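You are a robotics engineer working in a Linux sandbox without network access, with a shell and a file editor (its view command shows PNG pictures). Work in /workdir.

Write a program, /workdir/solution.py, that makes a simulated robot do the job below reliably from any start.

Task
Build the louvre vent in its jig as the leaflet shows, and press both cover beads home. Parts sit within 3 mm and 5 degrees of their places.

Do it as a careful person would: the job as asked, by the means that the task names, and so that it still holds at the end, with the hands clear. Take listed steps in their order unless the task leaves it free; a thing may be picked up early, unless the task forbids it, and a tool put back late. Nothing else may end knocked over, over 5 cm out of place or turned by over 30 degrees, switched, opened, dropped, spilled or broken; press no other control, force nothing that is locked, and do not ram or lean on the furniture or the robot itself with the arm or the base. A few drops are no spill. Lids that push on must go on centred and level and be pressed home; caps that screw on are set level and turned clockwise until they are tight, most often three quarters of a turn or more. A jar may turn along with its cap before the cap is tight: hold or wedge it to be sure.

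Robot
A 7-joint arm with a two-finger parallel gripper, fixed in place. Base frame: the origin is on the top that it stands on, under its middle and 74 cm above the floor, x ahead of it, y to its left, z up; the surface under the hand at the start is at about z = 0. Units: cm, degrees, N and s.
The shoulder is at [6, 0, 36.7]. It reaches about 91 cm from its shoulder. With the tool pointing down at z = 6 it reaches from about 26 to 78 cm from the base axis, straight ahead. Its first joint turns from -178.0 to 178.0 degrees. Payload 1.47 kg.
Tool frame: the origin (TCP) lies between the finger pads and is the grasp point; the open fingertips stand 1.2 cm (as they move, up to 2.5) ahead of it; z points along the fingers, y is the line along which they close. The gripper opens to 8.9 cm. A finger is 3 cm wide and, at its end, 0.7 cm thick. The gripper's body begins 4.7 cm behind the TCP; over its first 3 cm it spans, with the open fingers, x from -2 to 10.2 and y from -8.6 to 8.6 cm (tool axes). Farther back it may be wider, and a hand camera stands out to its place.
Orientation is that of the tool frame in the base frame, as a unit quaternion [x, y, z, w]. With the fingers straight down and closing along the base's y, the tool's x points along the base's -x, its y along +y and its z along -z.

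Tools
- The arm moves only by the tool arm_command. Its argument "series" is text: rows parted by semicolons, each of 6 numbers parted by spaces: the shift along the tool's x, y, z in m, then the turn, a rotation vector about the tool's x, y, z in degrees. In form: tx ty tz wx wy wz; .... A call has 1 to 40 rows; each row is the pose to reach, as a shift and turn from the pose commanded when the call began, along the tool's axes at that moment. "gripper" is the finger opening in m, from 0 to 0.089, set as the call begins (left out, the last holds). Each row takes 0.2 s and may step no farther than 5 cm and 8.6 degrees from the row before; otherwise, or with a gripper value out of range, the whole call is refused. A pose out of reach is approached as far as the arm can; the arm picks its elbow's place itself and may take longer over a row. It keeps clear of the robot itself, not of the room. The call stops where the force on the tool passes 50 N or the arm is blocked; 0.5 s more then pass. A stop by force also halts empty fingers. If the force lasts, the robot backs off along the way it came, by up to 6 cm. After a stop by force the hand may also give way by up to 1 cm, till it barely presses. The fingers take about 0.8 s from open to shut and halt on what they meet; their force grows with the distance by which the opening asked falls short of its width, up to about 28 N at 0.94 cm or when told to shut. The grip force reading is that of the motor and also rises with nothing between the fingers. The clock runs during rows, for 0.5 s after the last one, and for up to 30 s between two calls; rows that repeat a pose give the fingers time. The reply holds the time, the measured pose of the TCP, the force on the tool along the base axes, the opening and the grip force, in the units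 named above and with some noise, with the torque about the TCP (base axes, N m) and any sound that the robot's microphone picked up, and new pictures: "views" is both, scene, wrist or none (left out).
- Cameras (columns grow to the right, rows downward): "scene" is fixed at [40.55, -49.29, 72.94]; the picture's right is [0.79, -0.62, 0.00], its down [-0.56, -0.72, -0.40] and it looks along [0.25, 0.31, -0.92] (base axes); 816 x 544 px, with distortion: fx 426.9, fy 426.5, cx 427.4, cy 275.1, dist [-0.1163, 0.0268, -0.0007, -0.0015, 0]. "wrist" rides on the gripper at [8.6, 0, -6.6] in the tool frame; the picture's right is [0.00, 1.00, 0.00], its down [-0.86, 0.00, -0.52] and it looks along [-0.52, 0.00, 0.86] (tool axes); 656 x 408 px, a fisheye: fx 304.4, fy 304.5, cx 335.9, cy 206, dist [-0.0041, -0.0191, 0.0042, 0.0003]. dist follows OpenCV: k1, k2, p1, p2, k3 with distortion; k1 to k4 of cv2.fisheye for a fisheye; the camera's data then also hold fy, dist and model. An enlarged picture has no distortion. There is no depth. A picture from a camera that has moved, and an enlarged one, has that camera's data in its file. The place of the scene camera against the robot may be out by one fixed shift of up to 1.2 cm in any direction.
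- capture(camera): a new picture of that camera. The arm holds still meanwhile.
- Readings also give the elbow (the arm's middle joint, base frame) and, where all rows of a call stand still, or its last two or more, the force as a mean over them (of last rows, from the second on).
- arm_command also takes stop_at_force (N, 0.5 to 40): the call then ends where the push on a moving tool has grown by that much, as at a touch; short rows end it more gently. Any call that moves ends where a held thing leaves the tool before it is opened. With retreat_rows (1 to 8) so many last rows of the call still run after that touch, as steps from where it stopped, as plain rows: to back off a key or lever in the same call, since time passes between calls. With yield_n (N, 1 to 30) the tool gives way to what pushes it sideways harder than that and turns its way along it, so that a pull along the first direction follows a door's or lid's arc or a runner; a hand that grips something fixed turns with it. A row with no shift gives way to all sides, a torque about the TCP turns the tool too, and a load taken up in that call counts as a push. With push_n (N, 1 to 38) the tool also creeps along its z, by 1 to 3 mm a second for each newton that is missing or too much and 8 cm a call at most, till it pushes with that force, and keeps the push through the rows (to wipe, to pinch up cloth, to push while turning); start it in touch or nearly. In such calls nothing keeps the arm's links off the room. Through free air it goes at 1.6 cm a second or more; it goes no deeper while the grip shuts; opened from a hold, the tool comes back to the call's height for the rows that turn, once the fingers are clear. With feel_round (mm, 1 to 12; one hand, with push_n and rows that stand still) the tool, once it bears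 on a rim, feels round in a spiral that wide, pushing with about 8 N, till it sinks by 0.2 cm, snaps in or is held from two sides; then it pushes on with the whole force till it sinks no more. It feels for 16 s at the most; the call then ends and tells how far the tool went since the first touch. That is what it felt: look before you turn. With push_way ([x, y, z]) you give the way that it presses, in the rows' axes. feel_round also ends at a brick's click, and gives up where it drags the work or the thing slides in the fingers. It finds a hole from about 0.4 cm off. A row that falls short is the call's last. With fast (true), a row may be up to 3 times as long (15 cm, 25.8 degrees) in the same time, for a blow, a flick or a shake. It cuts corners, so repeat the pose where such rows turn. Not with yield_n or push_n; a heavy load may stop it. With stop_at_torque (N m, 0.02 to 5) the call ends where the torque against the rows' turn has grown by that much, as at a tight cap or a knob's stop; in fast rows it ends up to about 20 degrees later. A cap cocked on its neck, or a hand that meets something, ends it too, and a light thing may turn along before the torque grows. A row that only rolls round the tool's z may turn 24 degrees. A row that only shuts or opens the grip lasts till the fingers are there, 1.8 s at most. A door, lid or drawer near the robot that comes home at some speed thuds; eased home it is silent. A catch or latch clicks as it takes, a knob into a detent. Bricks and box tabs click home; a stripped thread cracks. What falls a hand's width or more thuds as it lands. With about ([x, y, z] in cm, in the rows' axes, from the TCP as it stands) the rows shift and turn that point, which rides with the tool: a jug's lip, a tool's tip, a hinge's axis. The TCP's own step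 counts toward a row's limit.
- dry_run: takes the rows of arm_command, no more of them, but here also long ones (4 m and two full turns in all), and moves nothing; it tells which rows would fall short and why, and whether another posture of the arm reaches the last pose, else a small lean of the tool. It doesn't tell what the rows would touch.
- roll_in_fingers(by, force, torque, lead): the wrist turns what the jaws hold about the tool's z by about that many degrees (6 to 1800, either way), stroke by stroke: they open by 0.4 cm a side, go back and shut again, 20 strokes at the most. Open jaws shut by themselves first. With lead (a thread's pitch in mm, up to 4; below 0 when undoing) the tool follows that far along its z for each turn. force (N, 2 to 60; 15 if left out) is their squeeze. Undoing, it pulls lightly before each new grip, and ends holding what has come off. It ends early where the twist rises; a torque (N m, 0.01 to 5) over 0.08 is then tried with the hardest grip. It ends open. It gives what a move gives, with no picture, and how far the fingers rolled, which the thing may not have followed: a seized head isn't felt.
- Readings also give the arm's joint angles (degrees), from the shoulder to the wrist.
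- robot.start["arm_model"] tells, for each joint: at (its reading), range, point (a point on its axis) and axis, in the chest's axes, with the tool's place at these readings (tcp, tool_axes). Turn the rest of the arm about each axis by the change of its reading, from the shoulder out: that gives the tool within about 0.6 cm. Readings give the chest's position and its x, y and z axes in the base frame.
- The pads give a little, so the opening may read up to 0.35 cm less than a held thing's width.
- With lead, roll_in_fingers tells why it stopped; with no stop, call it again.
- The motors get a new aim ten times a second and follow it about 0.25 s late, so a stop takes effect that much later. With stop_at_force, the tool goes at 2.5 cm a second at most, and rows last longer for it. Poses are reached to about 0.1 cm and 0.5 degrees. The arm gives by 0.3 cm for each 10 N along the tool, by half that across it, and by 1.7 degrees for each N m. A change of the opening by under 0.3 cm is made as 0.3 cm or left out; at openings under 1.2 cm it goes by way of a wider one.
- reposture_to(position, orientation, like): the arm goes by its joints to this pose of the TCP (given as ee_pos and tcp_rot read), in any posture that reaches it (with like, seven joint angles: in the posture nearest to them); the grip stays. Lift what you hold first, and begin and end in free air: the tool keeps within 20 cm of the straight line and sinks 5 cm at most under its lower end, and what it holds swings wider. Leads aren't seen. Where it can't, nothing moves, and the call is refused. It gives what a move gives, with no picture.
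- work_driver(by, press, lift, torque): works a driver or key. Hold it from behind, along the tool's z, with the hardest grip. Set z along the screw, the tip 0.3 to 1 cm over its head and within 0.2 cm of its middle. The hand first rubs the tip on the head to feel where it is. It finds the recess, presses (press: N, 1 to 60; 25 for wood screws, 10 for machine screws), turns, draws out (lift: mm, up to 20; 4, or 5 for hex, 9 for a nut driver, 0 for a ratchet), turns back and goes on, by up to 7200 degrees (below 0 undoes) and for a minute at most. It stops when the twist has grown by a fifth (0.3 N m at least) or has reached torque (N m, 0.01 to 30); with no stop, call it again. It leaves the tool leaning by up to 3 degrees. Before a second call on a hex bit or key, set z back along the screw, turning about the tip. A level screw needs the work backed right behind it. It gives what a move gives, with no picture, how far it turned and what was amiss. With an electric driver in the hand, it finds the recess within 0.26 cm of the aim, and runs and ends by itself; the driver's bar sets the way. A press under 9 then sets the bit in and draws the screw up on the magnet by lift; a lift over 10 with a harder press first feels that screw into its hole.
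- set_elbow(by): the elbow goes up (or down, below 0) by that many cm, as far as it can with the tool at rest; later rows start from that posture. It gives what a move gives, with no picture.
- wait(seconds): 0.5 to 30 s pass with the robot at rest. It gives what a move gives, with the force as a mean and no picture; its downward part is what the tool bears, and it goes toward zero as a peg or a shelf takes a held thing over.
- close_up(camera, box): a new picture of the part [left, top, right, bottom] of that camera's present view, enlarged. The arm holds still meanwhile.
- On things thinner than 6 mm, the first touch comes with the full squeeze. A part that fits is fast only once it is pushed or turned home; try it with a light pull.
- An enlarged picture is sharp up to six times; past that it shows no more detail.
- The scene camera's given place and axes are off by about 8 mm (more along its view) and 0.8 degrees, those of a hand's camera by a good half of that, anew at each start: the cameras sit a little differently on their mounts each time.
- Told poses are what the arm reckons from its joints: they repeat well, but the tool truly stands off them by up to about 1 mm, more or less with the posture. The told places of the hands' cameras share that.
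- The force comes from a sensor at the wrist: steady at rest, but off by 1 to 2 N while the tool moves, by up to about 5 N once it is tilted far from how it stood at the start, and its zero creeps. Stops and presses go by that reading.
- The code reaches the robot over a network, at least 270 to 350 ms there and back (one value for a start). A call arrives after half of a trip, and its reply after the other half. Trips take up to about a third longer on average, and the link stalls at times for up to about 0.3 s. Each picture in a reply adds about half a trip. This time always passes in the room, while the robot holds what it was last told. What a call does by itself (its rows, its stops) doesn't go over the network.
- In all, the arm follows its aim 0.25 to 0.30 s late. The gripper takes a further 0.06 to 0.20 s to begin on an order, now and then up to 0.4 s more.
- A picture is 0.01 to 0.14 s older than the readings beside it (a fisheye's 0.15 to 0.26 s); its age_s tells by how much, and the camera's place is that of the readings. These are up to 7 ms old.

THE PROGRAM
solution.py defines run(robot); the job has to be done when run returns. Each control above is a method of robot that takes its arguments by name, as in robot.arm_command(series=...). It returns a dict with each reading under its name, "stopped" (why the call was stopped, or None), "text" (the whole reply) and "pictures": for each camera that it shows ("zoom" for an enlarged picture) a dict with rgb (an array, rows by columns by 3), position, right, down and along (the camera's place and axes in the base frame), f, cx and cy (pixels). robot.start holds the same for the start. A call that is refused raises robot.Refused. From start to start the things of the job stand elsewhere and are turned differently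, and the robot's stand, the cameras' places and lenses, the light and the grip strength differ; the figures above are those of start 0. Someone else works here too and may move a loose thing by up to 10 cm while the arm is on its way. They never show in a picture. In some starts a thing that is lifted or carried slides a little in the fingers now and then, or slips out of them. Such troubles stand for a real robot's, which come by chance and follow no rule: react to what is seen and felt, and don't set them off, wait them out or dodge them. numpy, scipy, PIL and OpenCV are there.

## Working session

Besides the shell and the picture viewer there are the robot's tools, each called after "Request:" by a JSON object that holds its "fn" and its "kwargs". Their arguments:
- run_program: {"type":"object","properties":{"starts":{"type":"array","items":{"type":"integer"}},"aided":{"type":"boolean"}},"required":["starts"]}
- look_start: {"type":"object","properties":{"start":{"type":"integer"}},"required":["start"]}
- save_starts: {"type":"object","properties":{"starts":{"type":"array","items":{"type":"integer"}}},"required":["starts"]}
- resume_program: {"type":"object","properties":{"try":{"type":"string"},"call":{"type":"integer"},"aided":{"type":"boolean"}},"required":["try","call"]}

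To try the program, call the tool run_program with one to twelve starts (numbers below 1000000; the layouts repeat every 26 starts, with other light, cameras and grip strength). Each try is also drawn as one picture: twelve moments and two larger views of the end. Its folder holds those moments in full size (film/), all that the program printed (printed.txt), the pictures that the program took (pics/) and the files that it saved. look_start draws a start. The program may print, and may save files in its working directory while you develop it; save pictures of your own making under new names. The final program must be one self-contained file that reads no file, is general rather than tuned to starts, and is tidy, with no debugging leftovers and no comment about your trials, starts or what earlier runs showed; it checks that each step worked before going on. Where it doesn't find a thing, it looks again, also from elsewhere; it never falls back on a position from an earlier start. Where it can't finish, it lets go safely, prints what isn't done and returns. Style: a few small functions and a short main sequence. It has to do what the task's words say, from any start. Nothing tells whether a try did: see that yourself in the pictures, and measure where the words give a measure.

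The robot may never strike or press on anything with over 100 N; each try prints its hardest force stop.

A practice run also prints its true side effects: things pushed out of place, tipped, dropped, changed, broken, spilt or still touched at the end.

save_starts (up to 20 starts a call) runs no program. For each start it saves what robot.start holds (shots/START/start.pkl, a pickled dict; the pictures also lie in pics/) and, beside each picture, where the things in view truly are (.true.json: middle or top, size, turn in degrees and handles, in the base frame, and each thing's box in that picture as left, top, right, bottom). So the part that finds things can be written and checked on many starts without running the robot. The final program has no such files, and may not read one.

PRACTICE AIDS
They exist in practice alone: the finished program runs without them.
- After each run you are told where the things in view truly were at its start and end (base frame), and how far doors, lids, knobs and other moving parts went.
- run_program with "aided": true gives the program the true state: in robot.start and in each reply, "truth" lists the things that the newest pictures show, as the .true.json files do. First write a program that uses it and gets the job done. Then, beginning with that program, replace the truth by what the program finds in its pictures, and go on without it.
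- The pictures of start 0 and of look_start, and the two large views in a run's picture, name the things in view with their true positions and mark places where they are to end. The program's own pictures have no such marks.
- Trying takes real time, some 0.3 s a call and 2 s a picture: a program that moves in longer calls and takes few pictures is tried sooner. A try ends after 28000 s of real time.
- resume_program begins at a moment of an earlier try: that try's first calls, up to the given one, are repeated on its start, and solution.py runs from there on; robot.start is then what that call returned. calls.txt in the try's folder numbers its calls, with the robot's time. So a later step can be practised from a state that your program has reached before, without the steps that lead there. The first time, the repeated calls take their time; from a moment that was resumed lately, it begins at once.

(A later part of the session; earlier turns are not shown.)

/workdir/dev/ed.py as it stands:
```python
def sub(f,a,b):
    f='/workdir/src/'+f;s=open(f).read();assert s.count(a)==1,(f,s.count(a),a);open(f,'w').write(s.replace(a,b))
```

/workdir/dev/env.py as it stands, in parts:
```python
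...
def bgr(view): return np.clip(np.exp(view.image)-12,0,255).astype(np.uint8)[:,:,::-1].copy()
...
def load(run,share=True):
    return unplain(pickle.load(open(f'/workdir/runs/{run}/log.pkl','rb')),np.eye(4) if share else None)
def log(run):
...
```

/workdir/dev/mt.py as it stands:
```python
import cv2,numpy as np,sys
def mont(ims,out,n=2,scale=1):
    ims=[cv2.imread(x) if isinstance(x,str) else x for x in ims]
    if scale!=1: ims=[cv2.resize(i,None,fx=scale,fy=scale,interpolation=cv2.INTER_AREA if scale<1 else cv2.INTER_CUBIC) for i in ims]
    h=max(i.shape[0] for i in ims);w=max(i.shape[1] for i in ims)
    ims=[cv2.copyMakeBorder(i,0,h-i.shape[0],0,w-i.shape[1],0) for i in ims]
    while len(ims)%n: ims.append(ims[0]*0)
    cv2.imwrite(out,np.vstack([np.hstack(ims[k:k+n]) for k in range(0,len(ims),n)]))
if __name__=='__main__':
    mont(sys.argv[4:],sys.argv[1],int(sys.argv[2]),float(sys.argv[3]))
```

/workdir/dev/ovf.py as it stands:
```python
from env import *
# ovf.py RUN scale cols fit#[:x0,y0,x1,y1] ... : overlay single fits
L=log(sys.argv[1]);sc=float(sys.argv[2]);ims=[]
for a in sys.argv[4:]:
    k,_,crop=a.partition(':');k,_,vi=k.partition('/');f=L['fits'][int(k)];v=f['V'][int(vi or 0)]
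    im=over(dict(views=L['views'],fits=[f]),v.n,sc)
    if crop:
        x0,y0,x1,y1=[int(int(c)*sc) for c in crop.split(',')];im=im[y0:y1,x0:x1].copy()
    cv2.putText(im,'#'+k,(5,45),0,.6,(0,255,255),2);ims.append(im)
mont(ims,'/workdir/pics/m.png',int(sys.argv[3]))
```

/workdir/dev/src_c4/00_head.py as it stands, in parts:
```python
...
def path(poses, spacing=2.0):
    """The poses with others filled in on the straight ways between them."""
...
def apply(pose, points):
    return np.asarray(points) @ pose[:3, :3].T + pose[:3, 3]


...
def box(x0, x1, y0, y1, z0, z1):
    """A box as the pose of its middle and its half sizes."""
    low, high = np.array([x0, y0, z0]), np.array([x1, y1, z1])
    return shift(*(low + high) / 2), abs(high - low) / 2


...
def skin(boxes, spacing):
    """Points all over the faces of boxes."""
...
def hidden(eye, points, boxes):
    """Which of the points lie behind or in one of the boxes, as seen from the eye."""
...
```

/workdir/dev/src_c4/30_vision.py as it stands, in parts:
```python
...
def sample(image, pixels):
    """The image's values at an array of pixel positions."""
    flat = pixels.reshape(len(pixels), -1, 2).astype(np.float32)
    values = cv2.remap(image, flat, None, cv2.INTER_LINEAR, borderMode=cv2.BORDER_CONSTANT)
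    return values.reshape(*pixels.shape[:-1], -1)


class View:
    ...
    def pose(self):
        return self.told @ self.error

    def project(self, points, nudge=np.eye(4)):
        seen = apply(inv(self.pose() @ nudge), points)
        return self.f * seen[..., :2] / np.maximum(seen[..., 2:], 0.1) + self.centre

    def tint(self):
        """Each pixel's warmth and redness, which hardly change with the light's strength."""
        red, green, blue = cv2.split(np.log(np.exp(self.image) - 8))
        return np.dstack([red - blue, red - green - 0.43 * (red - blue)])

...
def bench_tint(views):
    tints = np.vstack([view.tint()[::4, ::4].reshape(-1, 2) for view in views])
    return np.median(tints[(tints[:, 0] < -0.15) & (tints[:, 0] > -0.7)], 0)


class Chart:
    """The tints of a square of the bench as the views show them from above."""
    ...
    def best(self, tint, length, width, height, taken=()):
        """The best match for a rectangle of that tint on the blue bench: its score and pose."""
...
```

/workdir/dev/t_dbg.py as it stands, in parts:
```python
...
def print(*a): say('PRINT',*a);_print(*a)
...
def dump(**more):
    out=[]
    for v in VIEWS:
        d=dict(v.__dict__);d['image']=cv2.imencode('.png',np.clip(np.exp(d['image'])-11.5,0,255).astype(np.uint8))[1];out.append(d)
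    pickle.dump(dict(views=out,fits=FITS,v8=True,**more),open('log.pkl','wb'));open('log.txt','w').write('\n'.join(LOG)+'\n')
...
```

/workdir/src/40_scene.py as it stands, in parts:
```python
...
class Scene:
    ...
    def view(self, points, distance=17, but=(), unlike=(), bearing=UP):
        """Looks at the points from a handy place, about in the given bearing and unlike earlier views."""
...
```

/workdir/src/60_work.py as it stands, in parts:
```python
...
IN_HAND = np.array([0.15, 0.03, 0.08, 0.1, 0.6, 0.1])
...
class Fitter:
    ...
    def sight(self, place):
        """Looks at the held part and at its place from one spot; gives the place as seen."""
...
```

```bash
cd /workdir
ls runs/018_start51 runs/018_start39; cat runs/018_start51/printed.txt | tail -20; tail -5 runs/018_start51/calls.txt | cut -c1-250; echo; grep -v "fit#" runs/018_start29/log.txt | cut -c1-200 | head -40
```

```text
runs/018_start39:
calls.txt
film
film.png
log.pkl
log.txt
pics
printed.txt
solution.py

runs/018_start51:
calls.txt
film
film.png
pics
printed.txt
solution.py
Mishap with a end: there is no way to take the end from where it lies.
Mishap with a end: there is no way to take the end from where it lies.
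Mishap with a end: there is no way to take the end from where it lies.
Mishap with a end: there is no way to take the end from where it lies.
Mishap with a end: there is no way to take the end from where it lies.
225 458.0 s close_up
226 459.4 s reposture_to
227 460.7 s wait
228 461.0 s close_up
229 471.8 s wait

== side call 46 t=107.4
 locate c52 t116.0 side [-2.56 34.98  2.08] yaw 58.4 roll 0 pitch 0.3
 grip c53 t123.3 3.60 -> 3.59
 touch c57 t134.1 left 0.06 [-0.01  0.04 -0.05 -0.23  0.11  0.02] F[0.3 0.1 0.4]
 grip c58 t136.1 0.00 -> 0.0
 grip c59 t138.1 3.60 -> 3.59
PRINT Mishap with a side: the fingers did not close on it.
 let_go c61 t141.6 
 locate c67 t150.4 side [ 5.35 39.62  2.05] yaw 58.7 roll 0 pitch 0.1
 grip c68 t157.4 3.60 -> 3.59
 touch c72 t167.1 left 0.06 [-0.01  0.06 -0.03 -0.1  -0.07  0.06] F[0.  0.5 0.2]
 grip c73 t168.9 0.00 -> 2.2
 pick c74 t171.3 grasp [  0.64  -0.    -0.11   0.   -15.     0.  ] to [28.   24.53  4.77] roll 0
PRINT Mishap with a side: there is no free way for the hand.
 touch c80 t186.4 left 0.03 [-0.02  0.02 -0.   -0.13 -0.09  0.09] F[-0.3  0.4 -0.7]
 grip c81 t188.0 2.90 -> 2.83
 release c82 t190.0 
 let_go c83 t191.4 
 locate c89 t202.1 side [ 5.36 39.59  2.04] yaw 59.0 roll 0 pitch -0.0
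 grip c90 t209.1 3.60 -> 3.55
 touch c94 t217.7 left 0.05 [-0.01  0.04 -0.03  0.06 -0.01 -0.01] F[0.  0.8 0.7]
 grip c95 t219.5 0.00 -> 2.2
 pick c96 t221.9 grasp [  0.64  -0.    -0.11   0.   -15.     0.  ] to [28.   24.53  4.77] roll 0
PRINT Mishap with a side: there is no free way for the hand.
 touch c102 t236.9 left 0.02 [-0.01  0.01 -0.01 -0.02 -0.02  0.01] F[-0.5  0.6 -0.1]
 grip c103 t238.7 2.90 -> 2.83
 release c104 t240.6 
 let_go c105 t241.9 
 locate c111 t252.7 side [ 5.33 39.6   2.02] yaw 59.1 roll 0 pitch -0.1
 grip c112 t259.6 3.60 -> 3.55
 touch c116 t268.4 left 0.06 [-0.03  0.02  0.05 -0.26  0.28  0.12] F[-0.1  0.3  0.4]
 grip c117 t270.2 0.00 -> 2.2
 pick c118 t272.6 grasp [  0.64  -0.    -0.11   0.   -15.     0.  ] to [28.   24.53  4.77] roll 0
PRINT Mishap with a side: there is no free way for the hand.
 touch c124 t287.7 left 0.04 [-0.    0.02  0.03 -0.13  0.11  0.11] F[-0.1  0.1 -0.6]
 grip c125 t289.3 2.90 -> 2.83
 release c126 t291.3 
 let_go c127 t292.7 
 locate c133 t303.5 side [ 5.34 39.57  2.02] yaw 59.4 roll 0 pitch -0.0
 grip c134 t310.7 3.60 -> 3.55
```

```bash
cd /workdir && for s in 35 30; do echo "#### $s"; grep -v "fit#" runs/018_start$s/log.txt | cut -c1-170 | awk '/PRINT/{p=1} {buf[NR]=$0} END{for(i=1;i<=NR;i++) if(buf[i]~/PRINT/){f=i;break}; for(i=f-8;i<=NR&&i<f+22;i++) print buf[i]}'; done
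```

```text
#### 35
 release c133 t279.4 
 deviation c135 t280.8 [ 0.05 -0.01  0.09 -0.01 -0.09  0.08]
== end call 136 t=283.0
 locate c143 t293.4 end [20.06  2.45  2.1 ] yaw 120.2 roll 1 pitch 0.1
 grip c144 t305.0 3.17 -> 3.2
 touch c149 t317.1 left 0.04 [-0.02  0.01  0.02 -0.17  0.05 -0.04] F[-0.1 -0.1  0. ]
 grip c150 t318.9 0.00 -> 1.79
 pick c151 t321.8 grasp [-3.5   0.17 -0.06  4.    0.    0.  ] to [ 19.   -35.71   4.  ] roll 0
PRINT Mishap with a end: the arm cannot get there (it found no way there; nothing moved).
   STOP 158 arm_command stopped in row 11: the force on the tool changed by as much as was asked; the commanded pose now lies on the row's line, as far along as the tool 
 touch c158 t340.5 left 0.04 [ 0.01  0.01  0.04 -0.11 -0.19 -0.11] F[0.  0.3 1.2]
 grip c159 t342.1 2.83 -> 2.81
 release c160 t344.0 
 let_go c161 t345.4 
 locate c168 t358.4 end [19.83  2.25  2.08] yaw 120.3 roll 1 pitch 0.2
 grip c169 t371.1 3.80 -> 3.78
PRINT Mishap with a end: there is no free way for the hand.
 let_go c171 t373.7 
 locate c177 t379.5 end [19.82  2.25  2.08] yaw 120.4 roll 1 pitch 0.0
 grip c178 t391.3 3.80 -> 3.78
PRINT Mishap with a end: there is no free way for the hand.
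 let_go c180 t393.9 
 locate c186 t399.5 end [19.83  2.26  2.1 ] yaw 120.4 roll 1 pitch 0.2
 grip c187 t404.4 3.20 -> 3.2
 touch c191 t415.1 left 0.07 [-0.   -0.01 -0.07 -0.03  0.23 -0.2 ] F[ 0.  -0.2 -0.2]
 grip c192 t417.0 0.00 -> 1.79
 pick c193 t419.4 grasp [ 3.5  -0.   -0.07  0.    0.    0.  ] to [34.89 13.75  4.8 ] roll 0
PRINT Mishap with a end: there is no free way for the hand.
 touch c200 t436.3 left 0.04 [-0.01 -0.02  0.03 -0.01 -0.16 -0.14] F[-0.1 -0.1 -0.8]
 grip c201 t438.0 2.50 -> 2.54
#### 30
 release c70 t149.1 
 deviation c72 t150.4 [ 0.03  0.02 -0.01  0.01  0.01 -0.  ]
== side call 73 t=152.6
 locate c79 t162.6 side [ 1.84 34.04  1.99] yaw 57.9 roll 0 pitch 0.1
 grip c80 t170.1 3.60 -> 3.56
 touch c84 t178.2 left 0.01 [-0.    0.01  0.    0.03  0.15  0.22] F[-0.1  1.   0.5]
 grip c85 t180.0 0.00 -> 2.2
 pick c86 t182.4 grasp [  0.64  -0.    -0.11   0.   -15.     0.  ] to [17.82 21.57  4.77] roll 0
PRINT Mishap with a side: there is no free way for the hand.
 touch c92 t197.6 left 0.05 [-0.05 -0.01  0.02  0.08  0.02  0.27] F[ 0.1  0.7 -0.8]
 grip c93 t199.2 2.90 -> 2.84
 release c94 t201.1 
 let_go c95 t202.5 
 locate c101 t212.7 side [ 1.8  34.1   2.05] yaw 57.9 roll 0 pitch 0.1
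 grip c102 t219.2 3.60 -> 3.56
 touch c106 t227.3 left 0.01 [ 0.   -0.01  0.01 -0.2   0.06 -0.28] F[0.2 0.7 0.5]
 grip c107 t229.1 0.00 -> 2.2
 pick c108 t231.6 grasp [  0.64  -0.    -0.11   0.   -15.     0.  ] to [17.82 21.57  4.77] roll 0
PRINT Mishap with a side: there is no free way for the hand.
 touch c114 t246.8 left 0.03 [-0.03 -0.01 -0.   -0.13 -0.04 -0.08] F[ 0.4  0.7 -0.8]
 grip c115 t248.3 2.90 -> 2.84
 release c116 t250.2 
 let_go c117 t251.6 
 locate c123 t261.8 side [ 1.77 34.13  2.02] yaw 57.7 roll 0 pitch 0.1
 grip c124 t268.5 3.60 -> 3.56
 touch c128 t276.6 left 0.01 [-0.01  0.01 -0.    0.02  0.05  0.1 ] F[0.  0.1 0.6]
 grip c129 t278.4 0.00 -> 2.2
 pick c130 t280.8 grasp [  0.64  -0.    -0.11   0.   -15.     0.  ] to [17.82 21.57  4.77] roll 0
PRINT Mishap with a side: there is no free way for the hand.
 touch c137 t297.1 left 0.05 [-0.01 -0.04  0.03  0.06 -0.1   0.13] F[ 0.3  0.4 -0.9]
```

```bash
cd /workdir && free -g; cat /sys/fs/cgroup/memory.max 2>/dev/null; for s in 40 42 49; do echo "#### $s"; grep -v "fit#" runs/018_start$s/log.txt | grep -E -B2 -A3 "PRINT" | grep -E "PRINT|locate|pick|==" | cut -c1-150 | awk '!seen[$0]++' | head -34; done
```

```text
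               total        used        free      shared  buff/cache   available
Mem:               3           0           3           0           0           3
Swap:              0           0           0
#### 40
PRINT Mishap with a end: the hand was stopped (stopped in row 5: the held thing left the tool; the commanded pose is now the measured one).
 locate c124 t267.6 end [ 21.77 -25.55   2.06] yaw -95.0 roll 0 pitch -0.0
PRINT Mishap with a slat: the hand was stopped (stopped in row 6: the held thing left the tool; the commanded pose is now the measured one).
 locate c205 t431.1 slat [ 40.03 -24.24   2.43] yaw -179.8 roll 0 pitch -0.1
 pick c411 t904.5 grasp [ 4.65 -0.   -1.36  0.   -0.   -0.  ] to [27.83 -2.43  6.1 ] roll 0
PRINT Mishap with a bead: there is no free way for the hand.
 pick c433 t962.0 grasp [ 4.65 -0.   -1.36  0.   -0.   -0.  ] to [27.83 -2.43  6.1 ] roll 0
 pick c455 t1021.3 grasp [ 4.65 -0.   -1.36  0.   -0.   -0.  ] to [27.83 -2.43  6.1 ] roll 0
 pick c477 t1078.5 grasp [ 4.65 -0.   -1.36  0.   -0.   -0.  ] to [27.83 -2.43  6.1 ] roll 0
 pick c499 t1133.9 grasp [ 4.65 -0.   -1.36  0.   -0.   -0.  ] to [27.83 -2.43  6.1 ] roll 0
 pick c521 t1191.6 grasp [ 4.65 -0.   -1.36  0.   -0.   -0.  ] to [27.83 -2.43  6.1 ] roll 0
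 pick c543 t1248.9 grasp [ 4.65 -0.   -1.36  0.   -0.   -0.  ] to [27.83 -2.43  6.1 ] roll 0
 pick c565 t1305.5 grasp [ 4.65 -0.   -1.36  0.   -0.   -0.  ] to [27.83 -2.43  6.1 ] roll 0
PRINT The vent is not finished: a bead could not be put in its place. Not built in: bead, bead.
#### 42
PRINT Mishap with a slat: the hand was stopped (stopped in row 7: the held thing left the tool; the commanded pose is now the measured one).
 locate c322 t663.9 slat [ 40.6  -46.32   3.1 ] yaw 1.0 roll -12 pitch 4.8
PRINT The vent is built and both beads have snapped home.
#### 49
 pick c155 t323.8 grasp [-2.23 -0.    0.01  0.   30.    0.  ] to [29.87 48.69  4.8 ] roll 0
PRINT Mishap with a end: the arm cannot get there (it found no way there; nothing moved).
 pick c180 t384.4 grasp [-2.23 -0.    0.01  0.   30.    0.  ] to [29.87 48.69  4.8 ] roll 0
PRINT Mishap with a slat: the hand was stopped (stopped in row 8: the held thing left the tool; the commanded pose is now the measured one).
 locate c336 t747.3 slat [34.76  1.71  2.54] yaw 0.3 roll -1 pitch -0.0
PRINT Mishap with a bead: the fingers did not close on it.
 locate c517 t1140.2 bead [34.57 76.75  1.55] yaw 1.9 roll 1 pitch -0.1
 pick c524 t1160.3 grasp [  5.29  -0.49  -1.96 -11.93 -14.95   1.57] to [25.69 36.19  6.67] roll 0
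PRINT Mishap with a bead: it has slipped out of the fingers.
PRINT Mishap with a bead: the arm was stopped on its way (the held thing left the tool; the commanded pose is now the measured one).
PRINT Mishap with a bead: a bead is not to be found.
 locate c618 t1331.1 bead [37.72 70.32  0.96] yaw 95.9 roll 87 pitch -0.3
PRINT Mishap with a bead: the hand was stopped (stopped in row 6: the held thing left the tool; the commanded pose is now the measured one).
 locate c634 t1367.1 bead [36.75 70.02  0.95] yaw 95.2 roll 46 pitch 0.1
PRINT The vent is built and both beads have snapped home.
```

```bash
cd /workdir && grep -v "fit#" runs/018_start47/log.txt | cut -c1-170 | sed -n '1,45p;/== bead/,$p' | grep -v "grip c"
```

```text
== side call 44 t=98.6
 locate c50 t106.9 side [30.85 14.5   2.02] yaw 46.6 roll -1 pitch -0.0
   STOP 55 arm_command stopped in row 13: the force on the tool changed by as much as was asked; the commanded pose now lies on the row's line, as far along as the tool g
 touch c55 t123.9 left 2.63 [ 0.63 -0.05  2.55 -0.23 -0.05  0.03] F[ 0.3 -0.2  1.1]
PRINT Mishap with a side: the fingers met something on their way down.
 let_go c57 t127.3 
 locate c63 t136.0 side [27.96 13.52  1.98] yaw 46.7 roll 0 pitch -0.0
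 touch c68 t153.0 left 0.06 [-0.02  0.05  0.03  0.02 -0.02  0.12] F[0.1 0.  0.1]
 pick c70 t157.4 grasp [  0.64  -0.    -0.11   0.   -15.     0.  ] to [56.33  3.23  4.77] roll 0
 sight c77 t167.0 slid [-0.45 -0.02 -0.28  0.    1.51 -0.14] seat [-0.07 -0.04 -0.01  0.01  0.    0.1 ]
 touch c79 t172.3 left 0.05 [ 0.04  0.02  0.03  0.12 -0.   -0.21] F[ 0.1  0.  -1.3]
 touch c80 t175.6 left 0.33 [ 0.01  0.01  0.33  0.14 -0.5  -0.04] F[-3.6 -0.3  4.9]
 release c83 t181.1 
 deviation c85 t182.4 [ 0.34  0.    0.58  0.   -0.13  0.08]
PRINT Mishap with a side: it has not stayed in its place.
 let_go c87 t186.3 
 locate c93 t196.7 side [56.59  2.93  3.41] yaw -45.1 roll 0 pitch 2.3
 touch c98 t212.8 left 0.01 [ 0.01 -0.   -0.   -0.09  0.24  0.06] F[ 0.1 -0.1  0.1]
 pick c100 t217.1 grasp [ 0.   -0.   -0.06  0.   -0.   -0.  ] to [56.33  3.23  4.77] roll 0
 sight c107 t226.0 slid [ 0.28  0.05  0.29 -0.    2.01  0.13] seat [ 0.01  0.15 -0.01 -0.09 -0.11 -0.09]
 touch c109 t231.5 left 0.15 [ 0.04 -0.04  0.14  0.17 -0.31 -0.31] F[1.7 0.7 1.2]
 touch c110 t234.7 left 0.50 [ 0.24  0.14  0.42 -0.2  -0.14  0.26] F[-1.  -3.4  9.4]
 sight c115 t240.5 slid [ 0.03  0.12 -0.02  0.    2.23 -0.11] seat [-0.    0.17 -0.   -0.1  -0.11 -0.08]
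 touch c117 t245.7 left 0.06 [ 0.03 -0.05 -0.03  0.02 -0.08  0.22] F[ 0.1  0.2 -1.5]
 touch c118 t249.0 left 0.10 [ 0.01  0.04  0.09 -0.09 -0.14  0.22] F[-1.9 -1.9 -0.1]
 release c121 t254.0 
 deviation c123 t255.3 [ 0.01  0.02  0.02  0.01  0.12 -0.01]
== side call 124 t=257.5
 locate c130 t264.8 side [32.64  8.71  2.16] yaw 47.0 roll 0 pitch 0.1
 touch c135 t281.2 left 0.05 [ 0.01 -0.02  0.05  0.03  0.33  0.25] F[ 0.2  0.  -0.2]
 pick c137 t285.5 grasp [  0.64  -0.    -0.11   0.   -15.     0.  ] to [46.19 -6.88  4.77] roll 0
 sight c144 t296.6 slid [ 0.14 -0.01  0.11 -0.   -0.91 -0.03] seat [-0.08 -0.06 -0.02 -0.17 -0.06 -0.02]
 touch c146 t301.8 left 0.05 [ 0.    0.03  0.04 -0.12  0.05 -0.03] F[ 0.1  0.  -1.5]
 touch c147 t305.0 left 0.37 [-0.05  0.11  0.34 -0.22 -0.76  0.26] F[1.1 0.1 4.8]
 sight c152 t310.7 slid [ 0.37 -0.02  0.09 -0.   -1.14 -0.06] seat [-0.05 -0.08 -0.04 -0.19 -0.05 -0.01]
 touch c154 t316.1 left 0.09 [-0.07 -0.02  0.05 -0.09 -0.07  0.05] F[ 0.4  0.  -1.6]
== bead call 621 t=1271.5
 locate c627 t1279.9 bead [25.98 33.92  1.33] yaw 44.8 roll 0 pitch 0.1
 touch c632 t1296.4 left 0.05 [-0.03  0.03 -0.03 -0.08 -0.22 -0.01] F[ 0.  -0.1 -0.1]
 pick c634 t1301.2 grasp [ 4.65 -0.   -1.36  0.    0.    0.  ] to [46.23 -6.87  6.1 ] roll 0
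 sight c642 t1314.6 slid [-0.15 -0.09 -0.03  0.01  0.2  -0.25] seat [-0.   -0.01  0.04 -0.04 -0.08 -0.09]
 touch c644 t1319.8 left 0.08 [-0.03 -0.04  0.07  0.27  0.15  0.13] F[ 0.  -0.6  0. ]
 touch c645 t1321.2 left 0.04 [ 0.   -0.04 -0.01  0.27  0.15  0.13] F[ 0.1 -0.5 -0.4]
 release c648 t1327.0 
 deviation c650 t1328.5 [0.12 0.08 0.14 0.02 0.01 0.02]
   STOP 654 arm_command stopped in row 12: the force on the tool changed by as much as was asked; the commanded pose now lies on the row's line, as far along as the tool 
   HEARD 654 snap
stopped in row 12: the force on the tool changed by as 
 touch c654 t1338.3 left 0.44 [-0.07  0.03  0.44 -0.06  0.15  0.15] F[ 0.1 -0.1 -0.1]
 push c655 t1340.6 z 8.28 F[-16.4   3.7  39.5]
   STOP 660 arm_command stopped in row 12: the force on the tool changed by as much as was asked; the commanded pose now lies on the row's line, as far along as the tool 
 touch c660 t1350.5 left 0.40 [ 0.02 -0.01  0.4  -0.26 -0.02 -0.21] F[-0.2 -0.1  0.2]
 push c661 t1352.7 z 8.30 F[-14.5   2.1  37.5]
 press_home c662 t1354.6 
== bead call 663 t=1356.3
 locate c669 t1366.1 bead [30.09 25.02  1.72] yaw 56.1 roll 0 pitch 0.1
 touch c674 t1384.6 left 0.07 [ 0.03 -0.06  0.03  0.21 -0.06 -0.09] F[ 0.2 -0.1 -0.2]
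 pick c676 t1389.3 grasp [ 4.65 -0.   -1.36  0.   -0.   -0.  ] to [56.31  3.19  6.1 ] roll 0
 sight c683 t1400.8 slid [-0.04  0.04 -0.02  0.    0.01 -0.04] seat [ 0.04  0.15  0.07  0.04 -0.01 -0.01]
   STOP 685 arm_command stopped in row 5: the force on the tool changed by as much as was asked; the commanded pose now lies on the row's line, as far along as the tool g
 touch c685 t1406.3 left 0.19 [-0.01 -0.03  0.19  0.11  0.04  0.12] F[-0.3 -0.1 -0.1]
 touch c686 t1407.9 left 0.38 [-0.01 -0.03  0.38  0.11  0.04  0.12] F[-3.4 -0.1  6. ]
 sight c691 t1414.2 slid [-0.04  0.06 -0.02  0.   -0.15  0.01] seat [ 0.06  0.14  0.05  0.05 -0.02 -0.  ]
 touch c693 t1419.5 left 0.22 [-0.02 -0.06  0.21  0.21  0.15  0.16] F[-1.5 -0.2  3. ]
 touch c694 t1421.2 left 0.41 [-0.01 -0.07  0.41  0.21  0.15  0.16] F[-4.9 -0.8  9.5]
 sight c699 t1427.4 slid [-0.04  0.06 -0.01  0.   -0.39  0.04] seat [ 0.08  0.14  0.06  0.05 -0.02  0.01]
   STOP 701 arm_command stopped in row 5: the force on the tool changed by as much as was asked; the commanded pose now lies on the row's line, as far along as the tool g
 touch c701 t1433.0 left 0.23 [ 0.03 -0.1   0.21  0.27  0.23  0.08] F[ 0.1 -0.3 -0.1]
 touch c702 t1434.8 left 0.43 [ 0.03 -0.12  0.41  0.12  0.17  0.08] F[-3.6 -0.7  8.6]
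 sight c707 t1441.0 slid [-0.03  0.06  0.01  0.   -0.49  0.07] seat [ 0.05  0.13  0.08  0.05 -0.01  0.02]
 touch c709 t1446.1 left 0.25 [ 0.02 -0.14  0.21  0.42  0.41  0.1 ] F[0.6 0.3 3.2]
 touch c710 t1447.6 left 0.44 [ 0.02 -0.15  0.41  0.38  0.31  0.1 ] F[-2.4 -1.1  8.4]
 sight c715 t1454.0 slid [ 0.08  0.07 -0.01  0.   -0.36  0.1 ] seat [ 0.05  0.12  0.07  0.04 -0.02 -0.  ]
 touch c717 t1459.1 left 0.24 [ 0.03 -0.13  0.19  0.49  0.12  0.15] F[-0.1  0.3  3. ]
 touch c718 t1460.5 left 0.42 [ 0.04 -0.14  0.39  0.45  0.01  0.15] F[-2.2  0.2  7.5]
 sight c723 t1466.9 slid [ 1.88  0.09 -0.08  0.03  1.68  0.07] seat [ 0.05  0.11  0.06  0.04 -0.01  0.01]
   STOP 725 arm_command stopped in row 4: the force on the tool changed by as much as was asked; the commanded pose now lies on the row's line, as far along as the tool g
 touch c725 t1472.0 left 0.37 [ 0.02 -0.11  0.35  0.21  0.32 -0.04] F[0.1 0.  0.1]
 sight c730 t1478.5 slid [-0.02  0.09 -0.19 -0.01 -1.36 -0.05] seat [ 0.07  0.14  0.06  0.03 -0.01 -0.02]
 touch c732 t1483.9 left 0.08 [ 0.01 -0.05  0.06  0.13  0.29  0.02] F[0.3 0.1 0. ]
 touch c733 t1485.5 left 0.22 [ 0.01 -0.12  0.18  0.21  0.76 -0.13] F[-0.6  0.2  2.8]
 release c736 t1491.1 
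 deviation c738 t1492.6 [-0.06 -0.02  0.59  0.01  0.02 -0.02]
   STOP 742 arm_command stopped in row 10: the force on the tool changed by as much as was asked; the commanded pose now lies on the row's line, as far along as the tool 
 touch c742 t1503.3 left 1.17 [ 0.06 -0.06  1.17  0.06 -0.15 -0.1 ] F[-0.1  0.2  0.7]
 push c743 t1505.5 z 9.09 F[-16.2   0.6  38.9]
   STOP 748 arm_command stopped in row 8: the force on the tool changed by as much as was asked; the commanded pose now lies on the row's line, as far along as the tool g
 touch c748 t1515.2 left 1.47 [-0.01 -0.08  1.47 -0.11  0.04  0.05] F[0.1 0.5 0.2]
   STOP 749 arm_command stopped in row 5: the force on the tool passed its limit at 77 N (the readings are from after the stop); the commanded pose is now the measured on
 push c749 t1517.3 z 8.05 F[ 0.1  0.2 -0.4]
 touch c754 t1528.9 left 0.06 [ 0.01 -0.06  0.01  0.04  0.11  0.05] F[ 0.2 -0.1 -0.4]
 push c755 t1531.2 z 7.29 F[-12.8   2.3  39.5]
 touch c761 t1543.4 left 0.05 [ 0.01 -0.03 -0.03 -0.11  0.04 -0.32] F[0.  0.1 0. ]
 push c762 t1545.6 z 7.29 F[-16.9  -1.4  40.4]
 touch c768 t1557.7 left 0.02 [ 0.01  0.01 -0.01 -0.04 -0.11  0.05] F[ 0.2  0.  -0.2]
 push c769 t1560.0 z 7.29 F[-20.8   0.7  40.7]
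   STOP 770 arm_command stopped in row 6: the force on the tool passed its limit at 52 N (the readings are from after the stop); the commanded pose is now the measured on
 touch c775 t1572.2 left 0.03 [-0.02 -0.02  0.01 -0.26 -0.02 -0.06] F[ 0.3  0.  -0.4]
 push c776 t1574.4 z 7.29 F[-18.   -1.2  39.2]
   STOP 777 arm_command stopped in row 7: the force on the tool passed its limit at 52 N (the readings are from after the stop); the commanded pose is now the measured on
PRINT Mishap with a bead: a bead has not snapped home.
PRINT The vent is not finished: a bead has not snapped home. Not built in: no part.
 let_go c780 t1581.8 
cam [ 0.02  0.07  0.55 -0.35 -0.3   0.52] t 1581.8
```

```bash
cd /workdir && grep -n -B4 -E "sight c(77|107|144|683|730) " runs/018_start47/log.txt | cut -c1-150; grep -n -B4 "deviation c738" runs/018_start47/log.txt | cut -c1-150;  grep -B9 "locate c669" runs/018_start47/log.txt | cut -c1-150
```

```text
45-  fit#32 side v[20] 0.63 d=[ 0.02 -0.    0.01 -0.   -0.02 -0.01]
46-  fit#33 side v[20] 0.48 d=[-1.81 -0.03  0.03 -0.08 -1.83  0.16]
47-  fit#34 side v[20] 0.49 d=[-0.06  0.   -0.    0.   -0.02  0.01]
48-  fit#35 group v[20] 0.95 d=[-0.07 -0.04 -0.01  0.01  0.    0.1 ]
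49: sight c77 t167.0 slid [-0.45 -0.02 -0.28  0.    1.51 -0.14] seat [-0.07 -0.04 -0.01  0.01  0.    0.1 ]
--
82-  fit#56 side v[25] 0.66 d=[ 0.06  0.01 -0.02 -0.   -0.    0.01]
83-  fit#57 side v[25] 0.55 d=[ 1.8   0.07  0.13 -0.01  3.34  0.37]
84-  fit#58 side v[25] 0.56 d=[ 0.    0.    0.   -0.    0.02  0.01]
85-  fit#59 group v[25] 0.97 d=[ 0.01  0.15 -0.01 -0.09 -0.11 -0.09]
86: sight c107 t226.0 slid [ 0.28  0.05  0.29 -0.    2.01  0.13] seat [ 0.01  0.15 -0.01 -0.09 -0.11 -0.09]
--
125-  fit#84 side v[31] 0.71 d=[-0.01 -0.01 -0.02 -0.    0.04 -0.01]
126-  fit#85 side v[31] 0.65 d=[-1.78 -0.03  0.02 -0.07 -0.98 -0.02]
127-  fit#86 side v[31] 0.70 d=[ 0.09 -0.   -0.    0.    0.11 -0.02]
128-  fit#87 group v[31] 0.94 d=[-0.08 -0.06 -0.02 -0.17 -0.06 -0.02]
129: sight c144 t296.6 slid [ 0.14 -0.01  0.11 -0.   -0.91 -0.03] seat [-0.08 -0.06 -0.02 -0.17 -0.06 -0.02]
--
622-  fit#352 bead v[117] 0.63 d=[ 0.08  0.02 -0.04  0.   -0.53 -0.03]
623-  fit#353 bead v[117] 0.67 d=[ 1.88  0.06 -0.15  0.03  2.02 -0.06]
624-  fit#354 bead v[117] 0.66 d=[-0.01  0.01  0.01  0.    0.04 -0.01]
625-  fit#355 group v[117] 0.92 d=[ 0.04  0.15  0.07  0.04 -0.01 -0.01]
626: sight c683 t1400.8 slid [-0.04  0.04 -0.02  0.    0.01 -0.04] seat [ 0.04  0.15  0.07  0.04 -0.01 -0.01]
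--
678-  fit#388 bead v[123] 0.66 d=[ 0.03 -0.   -0.    0.    0.02 -0.  ]
679-  fit#389 bead v[123] 0.88 d=[-1.78 -0.   -0.16 -0.04 -2.93 -0.13]
680-  fit#390 bead v[123] 0.82 d=[-0.12  0.    0.01 -0.   -0.12  0.01]
681-  fit#391 group v[123] 0.92 d=[ 0.07  0.14  0.06  0.03 -0.01 -0.02]
682: sight c730 t1478.5 slid [-0.02  0.09 -0.19 -0.01 -1.36 -0.05] seat [ 0.07  0.14  0.06  0.03 -0.01 -0.02]
687-  fit#392 group v[124] 0.89 d=[ 0.09  0.29  0.03  0.02  0.02 -0.41]
688-  fit#393 bead v[124] 0.81 d=[-0.05 -0.01  0.39  0.01  0.06 -0.02]
689-  fit#394 bead v[124] 0.86 d=[-0.06 -0.02  0.14  0.01  0.02 -0.02]
690-  fit#395 bead v[124] 0.86 d=[-0.04 -0.03 -0.09  0.01 -0.07 -0.04]
691: deviation c738 t1492.6 [-0.06 -0.02  0.59  0.01  0.02 -0.02]
 push c661 t1352.7 z 8.30 F[-14.5   2.1  37.5]
 press_home c662 t1354.6 
== bead call 663 t=1356.3
  fit#343 bead v[114, 115] 0.88 d=[ 0.03  0.1   0.09 -7.96  0.11 -0.03]
  fit#344 bead v[114, 115] 0.92 d=[ 0.01 -0.06  0.03  0.09 -0.05  0.04]
  fit#345 bead v[114, 115] 0.92 d=[0.07 0.01 0.07 0.02 0.15 0.01]
  fit#346 bead v[114, 115] 0.67 d=[ 0.01  0.31 -0.07 -4.16  0.06  0.06]
  fit#347 bead v[114, 115] 0.66 d=[-0.18 -0.01 -0.41 -0.76  0.02 -0.1 ]
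  fit#348 bead v[114, 115] 0.77 d=[ 0.1  -0.   -0.01  1.23  0.06  0.08]
 locate c669 t1366.1 bead [30.09 25.02  1.72] yaw 56.1 roll 0 pitch 0.1
```

```bash
cd /workdir/dev && python3 ovf.py 018_start47 1 2 32 352 && python3 -c "
import cv2;print(cv2.imread('/workdir/pics/m.png').shape)"
```

```text
(656, 1312, 3)
```

View /workdir/pics/m.png

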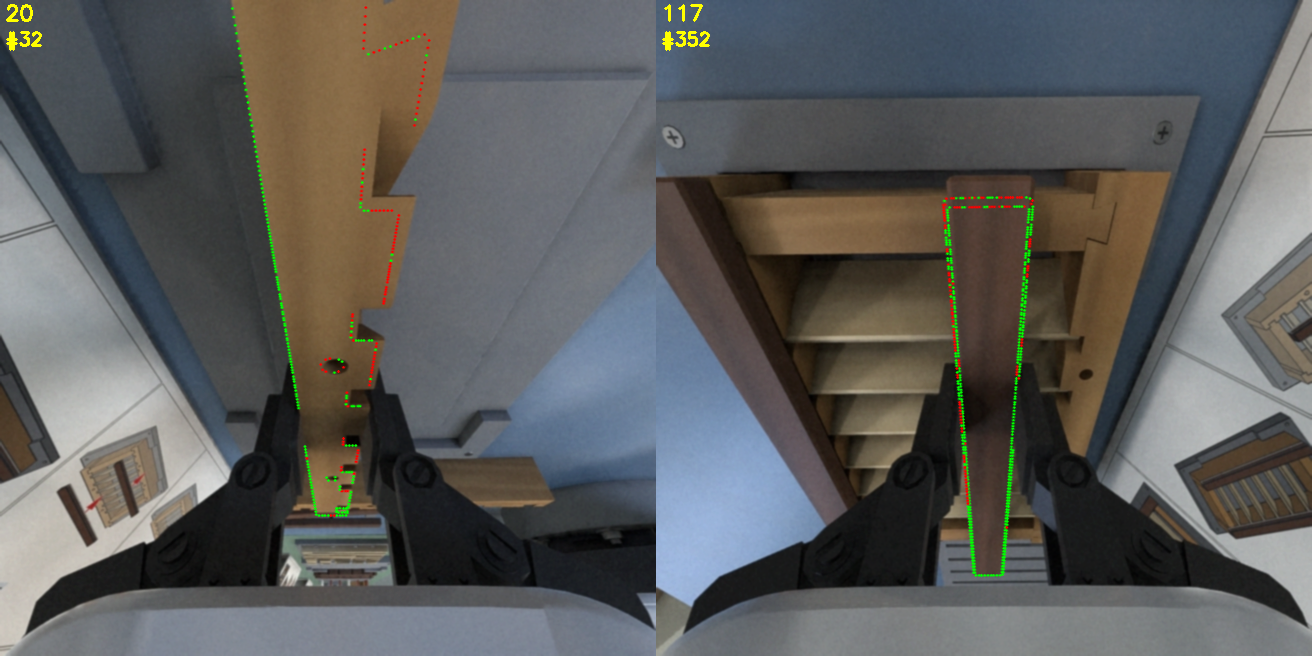

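```bash
cd /workdir/dev && cat > b6.py <<'P'
from env import *
import os
for d in sorted(glob.glob('/workdir/runs/01[78]*')):
    if not os.path.exists(d+'/log.pkl'): continue
    L=log(os.path.basename(d));V=L['views'][:9]
    for v in V: v.error=np.eye(4)
    b=bench_tint(V);C=Chart(V,b,(30,8),60);s,p=C.best('grey',30,20.8,1.2)
    pts=apply(p,skin([box(-12,12,-8,8,0,0)],2));T=[]
    for v in V:
        px=v.project(pts);ok=((px>5)&(px<650)).all(1)&~hidden(v.pose()[:3,3],pts,v.blockers)
        if ok.any(): T.append(sample(v.tint(),px[ok]))
    print(os.path.basename(d),'bench',b,f'score {s:.2f}',p[:2,3],'jig tint',np.median(np.vstack(T),0)-b,flush=True)
    if '39' in d: mont([cv2.resize(bgr(v),None,fx=.4,fy=.4) for v in V[1:9]],'/workdir/pics/m.png',4)
P
python3 b6.py
```

```text
017_start5 bench [-0.47 -0.05] score 1.31 [35.5 -8. ] jig tint [0.34 0.03]
017_start6 bench [-0.43 -0.02] score 1.32 [35.  -2.5] jig tint [0.32 0.03]
018_start26 bench [-0.41 -0.02] score 1.29 [35. -7.] jig tint [0.33 0.03]
018_start29 bench [-0.33 -0.  ] score 1.26 [22.5 19.5] jig tint [0.33 0.03]
018_start30 bench [-0.31 -0.01] score 1.31 [23. 27.] jig tint [0.36 0.04]
018_start35 bench [-0.42 -0.02] score 1.32 [35.   2.5] jig tint [0.32 0.03]
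018_start39 bench [-0.29 -0.04] score 0.58 [-19.   52.5] jig tint [0.24 0.  ]
018_start40 bench [-0.39 -0.04] score 1.23 [35. -3.] jig tint [0.34 0.04]
018_start42 bench [-0.3  -0.04] score 1.31 [35. -7.] jig tint [0.35 0.03]
018_start47 bench [-0.43 -0.03] score 1.35 [51.5 -2. ] jig tint [0.33 0.03]
018_start49 bench [-0.43 -0.02] score 1.23 [29.5 36.5] jig tint [0.32 0.03]
```

View /workdir/pics/m.png

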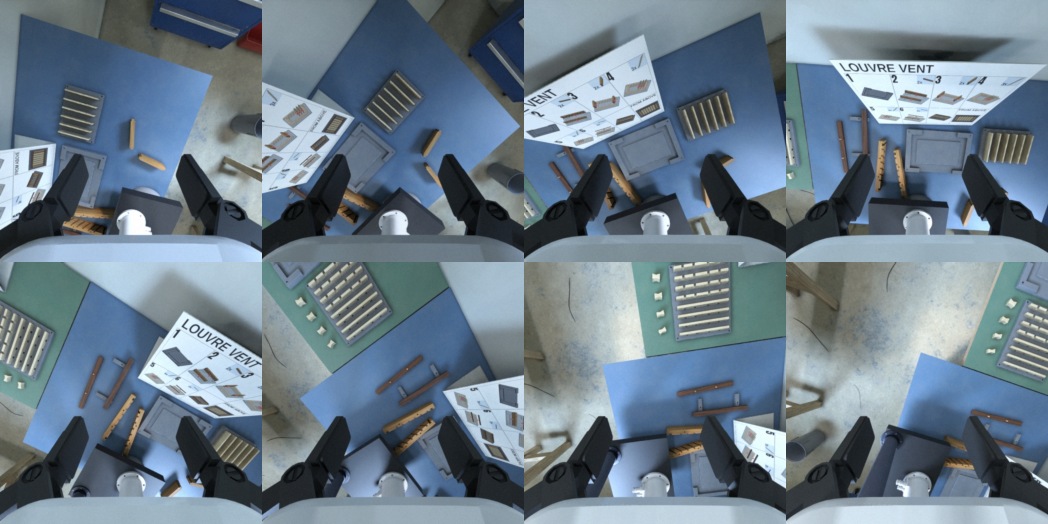

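```bash
cd /workdir/dev && python3 - <<'P'
from ed import sub
sub('30_vision.py','''    tints = np.vstack([view.tint()[::4, ::4].reshape(-1, 2) for view in views])
    return np.median(tints[(tints[:, 0] < -0.15) & (tints[:, 0] > -0.7)], 0)''','''    """The tint of the bench, which is the bluest of the large things in sight."""
    tints = np.vstack([view.tint()[:400:4, ::4].reshape(-1, 2) for view in views])
    return np.median(tints[abs(tints[:, 0] - np.percentile(tints[:, 0], 15)) < 0.13], 0)''')
P
python3 b6.py; cat > b7.py <<'P'
from env import *
# colour cast over all saved starts: start pictures of the wrist camera
for n in range(26):
    s=pickle.load(open(f'/workdir/shots/{n}/start.pkl','rb'));im=s['pictures']['wrist']['rgb'].astype(float)+4
    w=np.log(im[...,0]/im[...,2]);print(n,np.percentile(w[:300,150:520],15).round(2),int(im[:300,150:520].mean()),end=' | ')
P
python3 b7.py
```

```text
017_start5 bench [-0.48 -0.05] score 1.31 [35.5 -8. ] jig tint [0.36 0.03]
017_start6 bench [-0.45 -0.03] score 1.33 [35.  -2.5] jig tint [0.35 0.04]
018_start26 bench [-0.43 -0.02] score 1.30 [35. -7.] jig tint [0.35 0.04]
018_start29 bench [-0.33 -0.01] score 1.26 [22.5 19.5] jig tint [0.33 0.03]
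018_start30 bench [-0.32 -0.01] score 1.30 [23. 27.] jig tint [0.37 0.04]
018_start35 bench [-0.44 -0.03] score 1.32 [35.   2.5] jig tint [0.34 0.04]
018_start39 bench [-0.61 -0.05] score 1.27 [35.  -7.5] jig tint [0.32 0.04]
018_start40 bench [-0.41 -0.04] score 1.23 [35. -3.] jig tint [0.35 0.04]
018_start42 bench [-0.31 -0.05] score 1.31 [35. -7.] jig tint [0.36 0.04]
018_start47 bench [-0.46 -0.04] score 1.36 [51.5 -2. ] jig tint [0.36 0.03]
018_start49 bench [-0.45 -0.03] score 1.24 [29.5 36.5] jig tint [0.34 0.03]
0 -0.4 91 | 1 -0.29 123 | 2 -0.39 85 | 3 -0.37 83 | 4 -0.45 101 | 5 -0.52 71 | 6 -0.41 101 | 7 -0.43 71 | 8 -0.35 130 | 9 -0.33 85 | 10 -0.3 96 | 11 -0.41 76 | 12 -0.53 80 | 13 -0.44 77 | 14 -0.01 130 | 15 -0.37 78 | 16 -0.54 98 | 17 -0.36 73 | 18 -0.45 75 | 19 -0.55 71 | 20 -0.46 89 | 21 -0.39 87 | 22 -0.29 107 | 23 -0.35 88 | 24 -0.38 82 | 25 -0.52 91 | 
```

```bash
cd /workdir/dev && cat > h1.py <<'P'
from env import *
import os
S=[]
for d in sorted(glob.glob('/workdir/runs/01[78]*')):
    if not os.path.exists(d+'/log.pkl'): continue
    r=os.path.basename(d);L=log(r);seen=set();out=[]
    for k,f in enumerate(L['fits']):
        if np.array_equal(f['spread'],IN_HAND) and f['views'][0] not in seen:
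            seen.add(f['views'][0]);V=[]
            for v in f['V']:
                u=dict(v.__dict__);u['image']=cv2.imencode('.png',np.clip(np.exp(v.image)-11.5,0,255).astype(np.uint8))[1];V.append(u)
            S.append(dict(run=r,k=k,V=V,shape=f['shape'],hand=f['hand'],guess=f['guess'],share=f['share'],bench=bench_tint(L['views'][:9])))
            out.append(f"{f['shape'][:2]}{f['share']:.2f}")
    print(r,' '.join(out))
pickle.dump(S,open('held.pkl','wb'));print(len(S))
P
python3 h1.py
```

```text
017_start5 si0.91 si0.79 en0.91 en0.88 sl0.74 sl0.75 sl0.76 sl0.81 sl0.71 sl0.80 sl0.77 sl0.63 sl0.74 sl0.72 sl0.74 sl0.88 sl0.85 be0.78 be0.83
017_start6 si0.93 si0.87 en0.90 en0.92 en0.91 en0.91 en0.92 sl0.84 sl0.80 sl0.89 sl0.80 sl0.81 sl0.79 sl0.79 sl0.89 sl0.86 be0.68 be0.50
018_start26 si0.89 si0.65 en0.97 en0.93 sl0.81 sl0.80 sl0.80 sl0.78 sl0.88 sl0.89 be0.83 be0.83
018_start29 
018_start30 si0.95
018_start35 si0.93 si0.54 en0.90
018_start39 
018_start40 si0.93 si0.86 en0.92 en0.89 en0.90 sl0.86 sl0.77 sl0.82 sl0.80 sl0.80 sl0.79 sl0.78 sl0.79 sl0.76
018_start42 si0.94 si0.79 en0.97 en0.97 en0.96 en0.95 en0.97 sl0.82 sl0.86 sl0.85 sl0.84 sl0.89 sl0.89 be0.88 be0.91
018_start47 si0.56 si0.44 si0.55 si0.72 si0.71 si0.69 si0.75 si0.76 si0.74 en0.42 en0.60 en0.65 en0.66 en0.63 en0.68 en0.36 en0.62 en0.65 en0.66 en0.91 sl0.54 sl0.53 sl0.67 sl0.46 sl0.91 sl0.75 sl0.32 sl0.63 sl0.82 sl0.79 sl0.81 sl0.86 sl0.69 sl0.77 sl0.82 sl0.77 sl0.38 sl0.89 be0.60 be0.67 be0.67 be0.67 be0.67 be0.68 be0.64 be0.67
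018_start49 si0.96 si0.97 en0.95 en0.95 sl0.81 sl0.88 sl0.85 sl0.78 sl0.86 sl0.87 be0.85 be0.91
140
```

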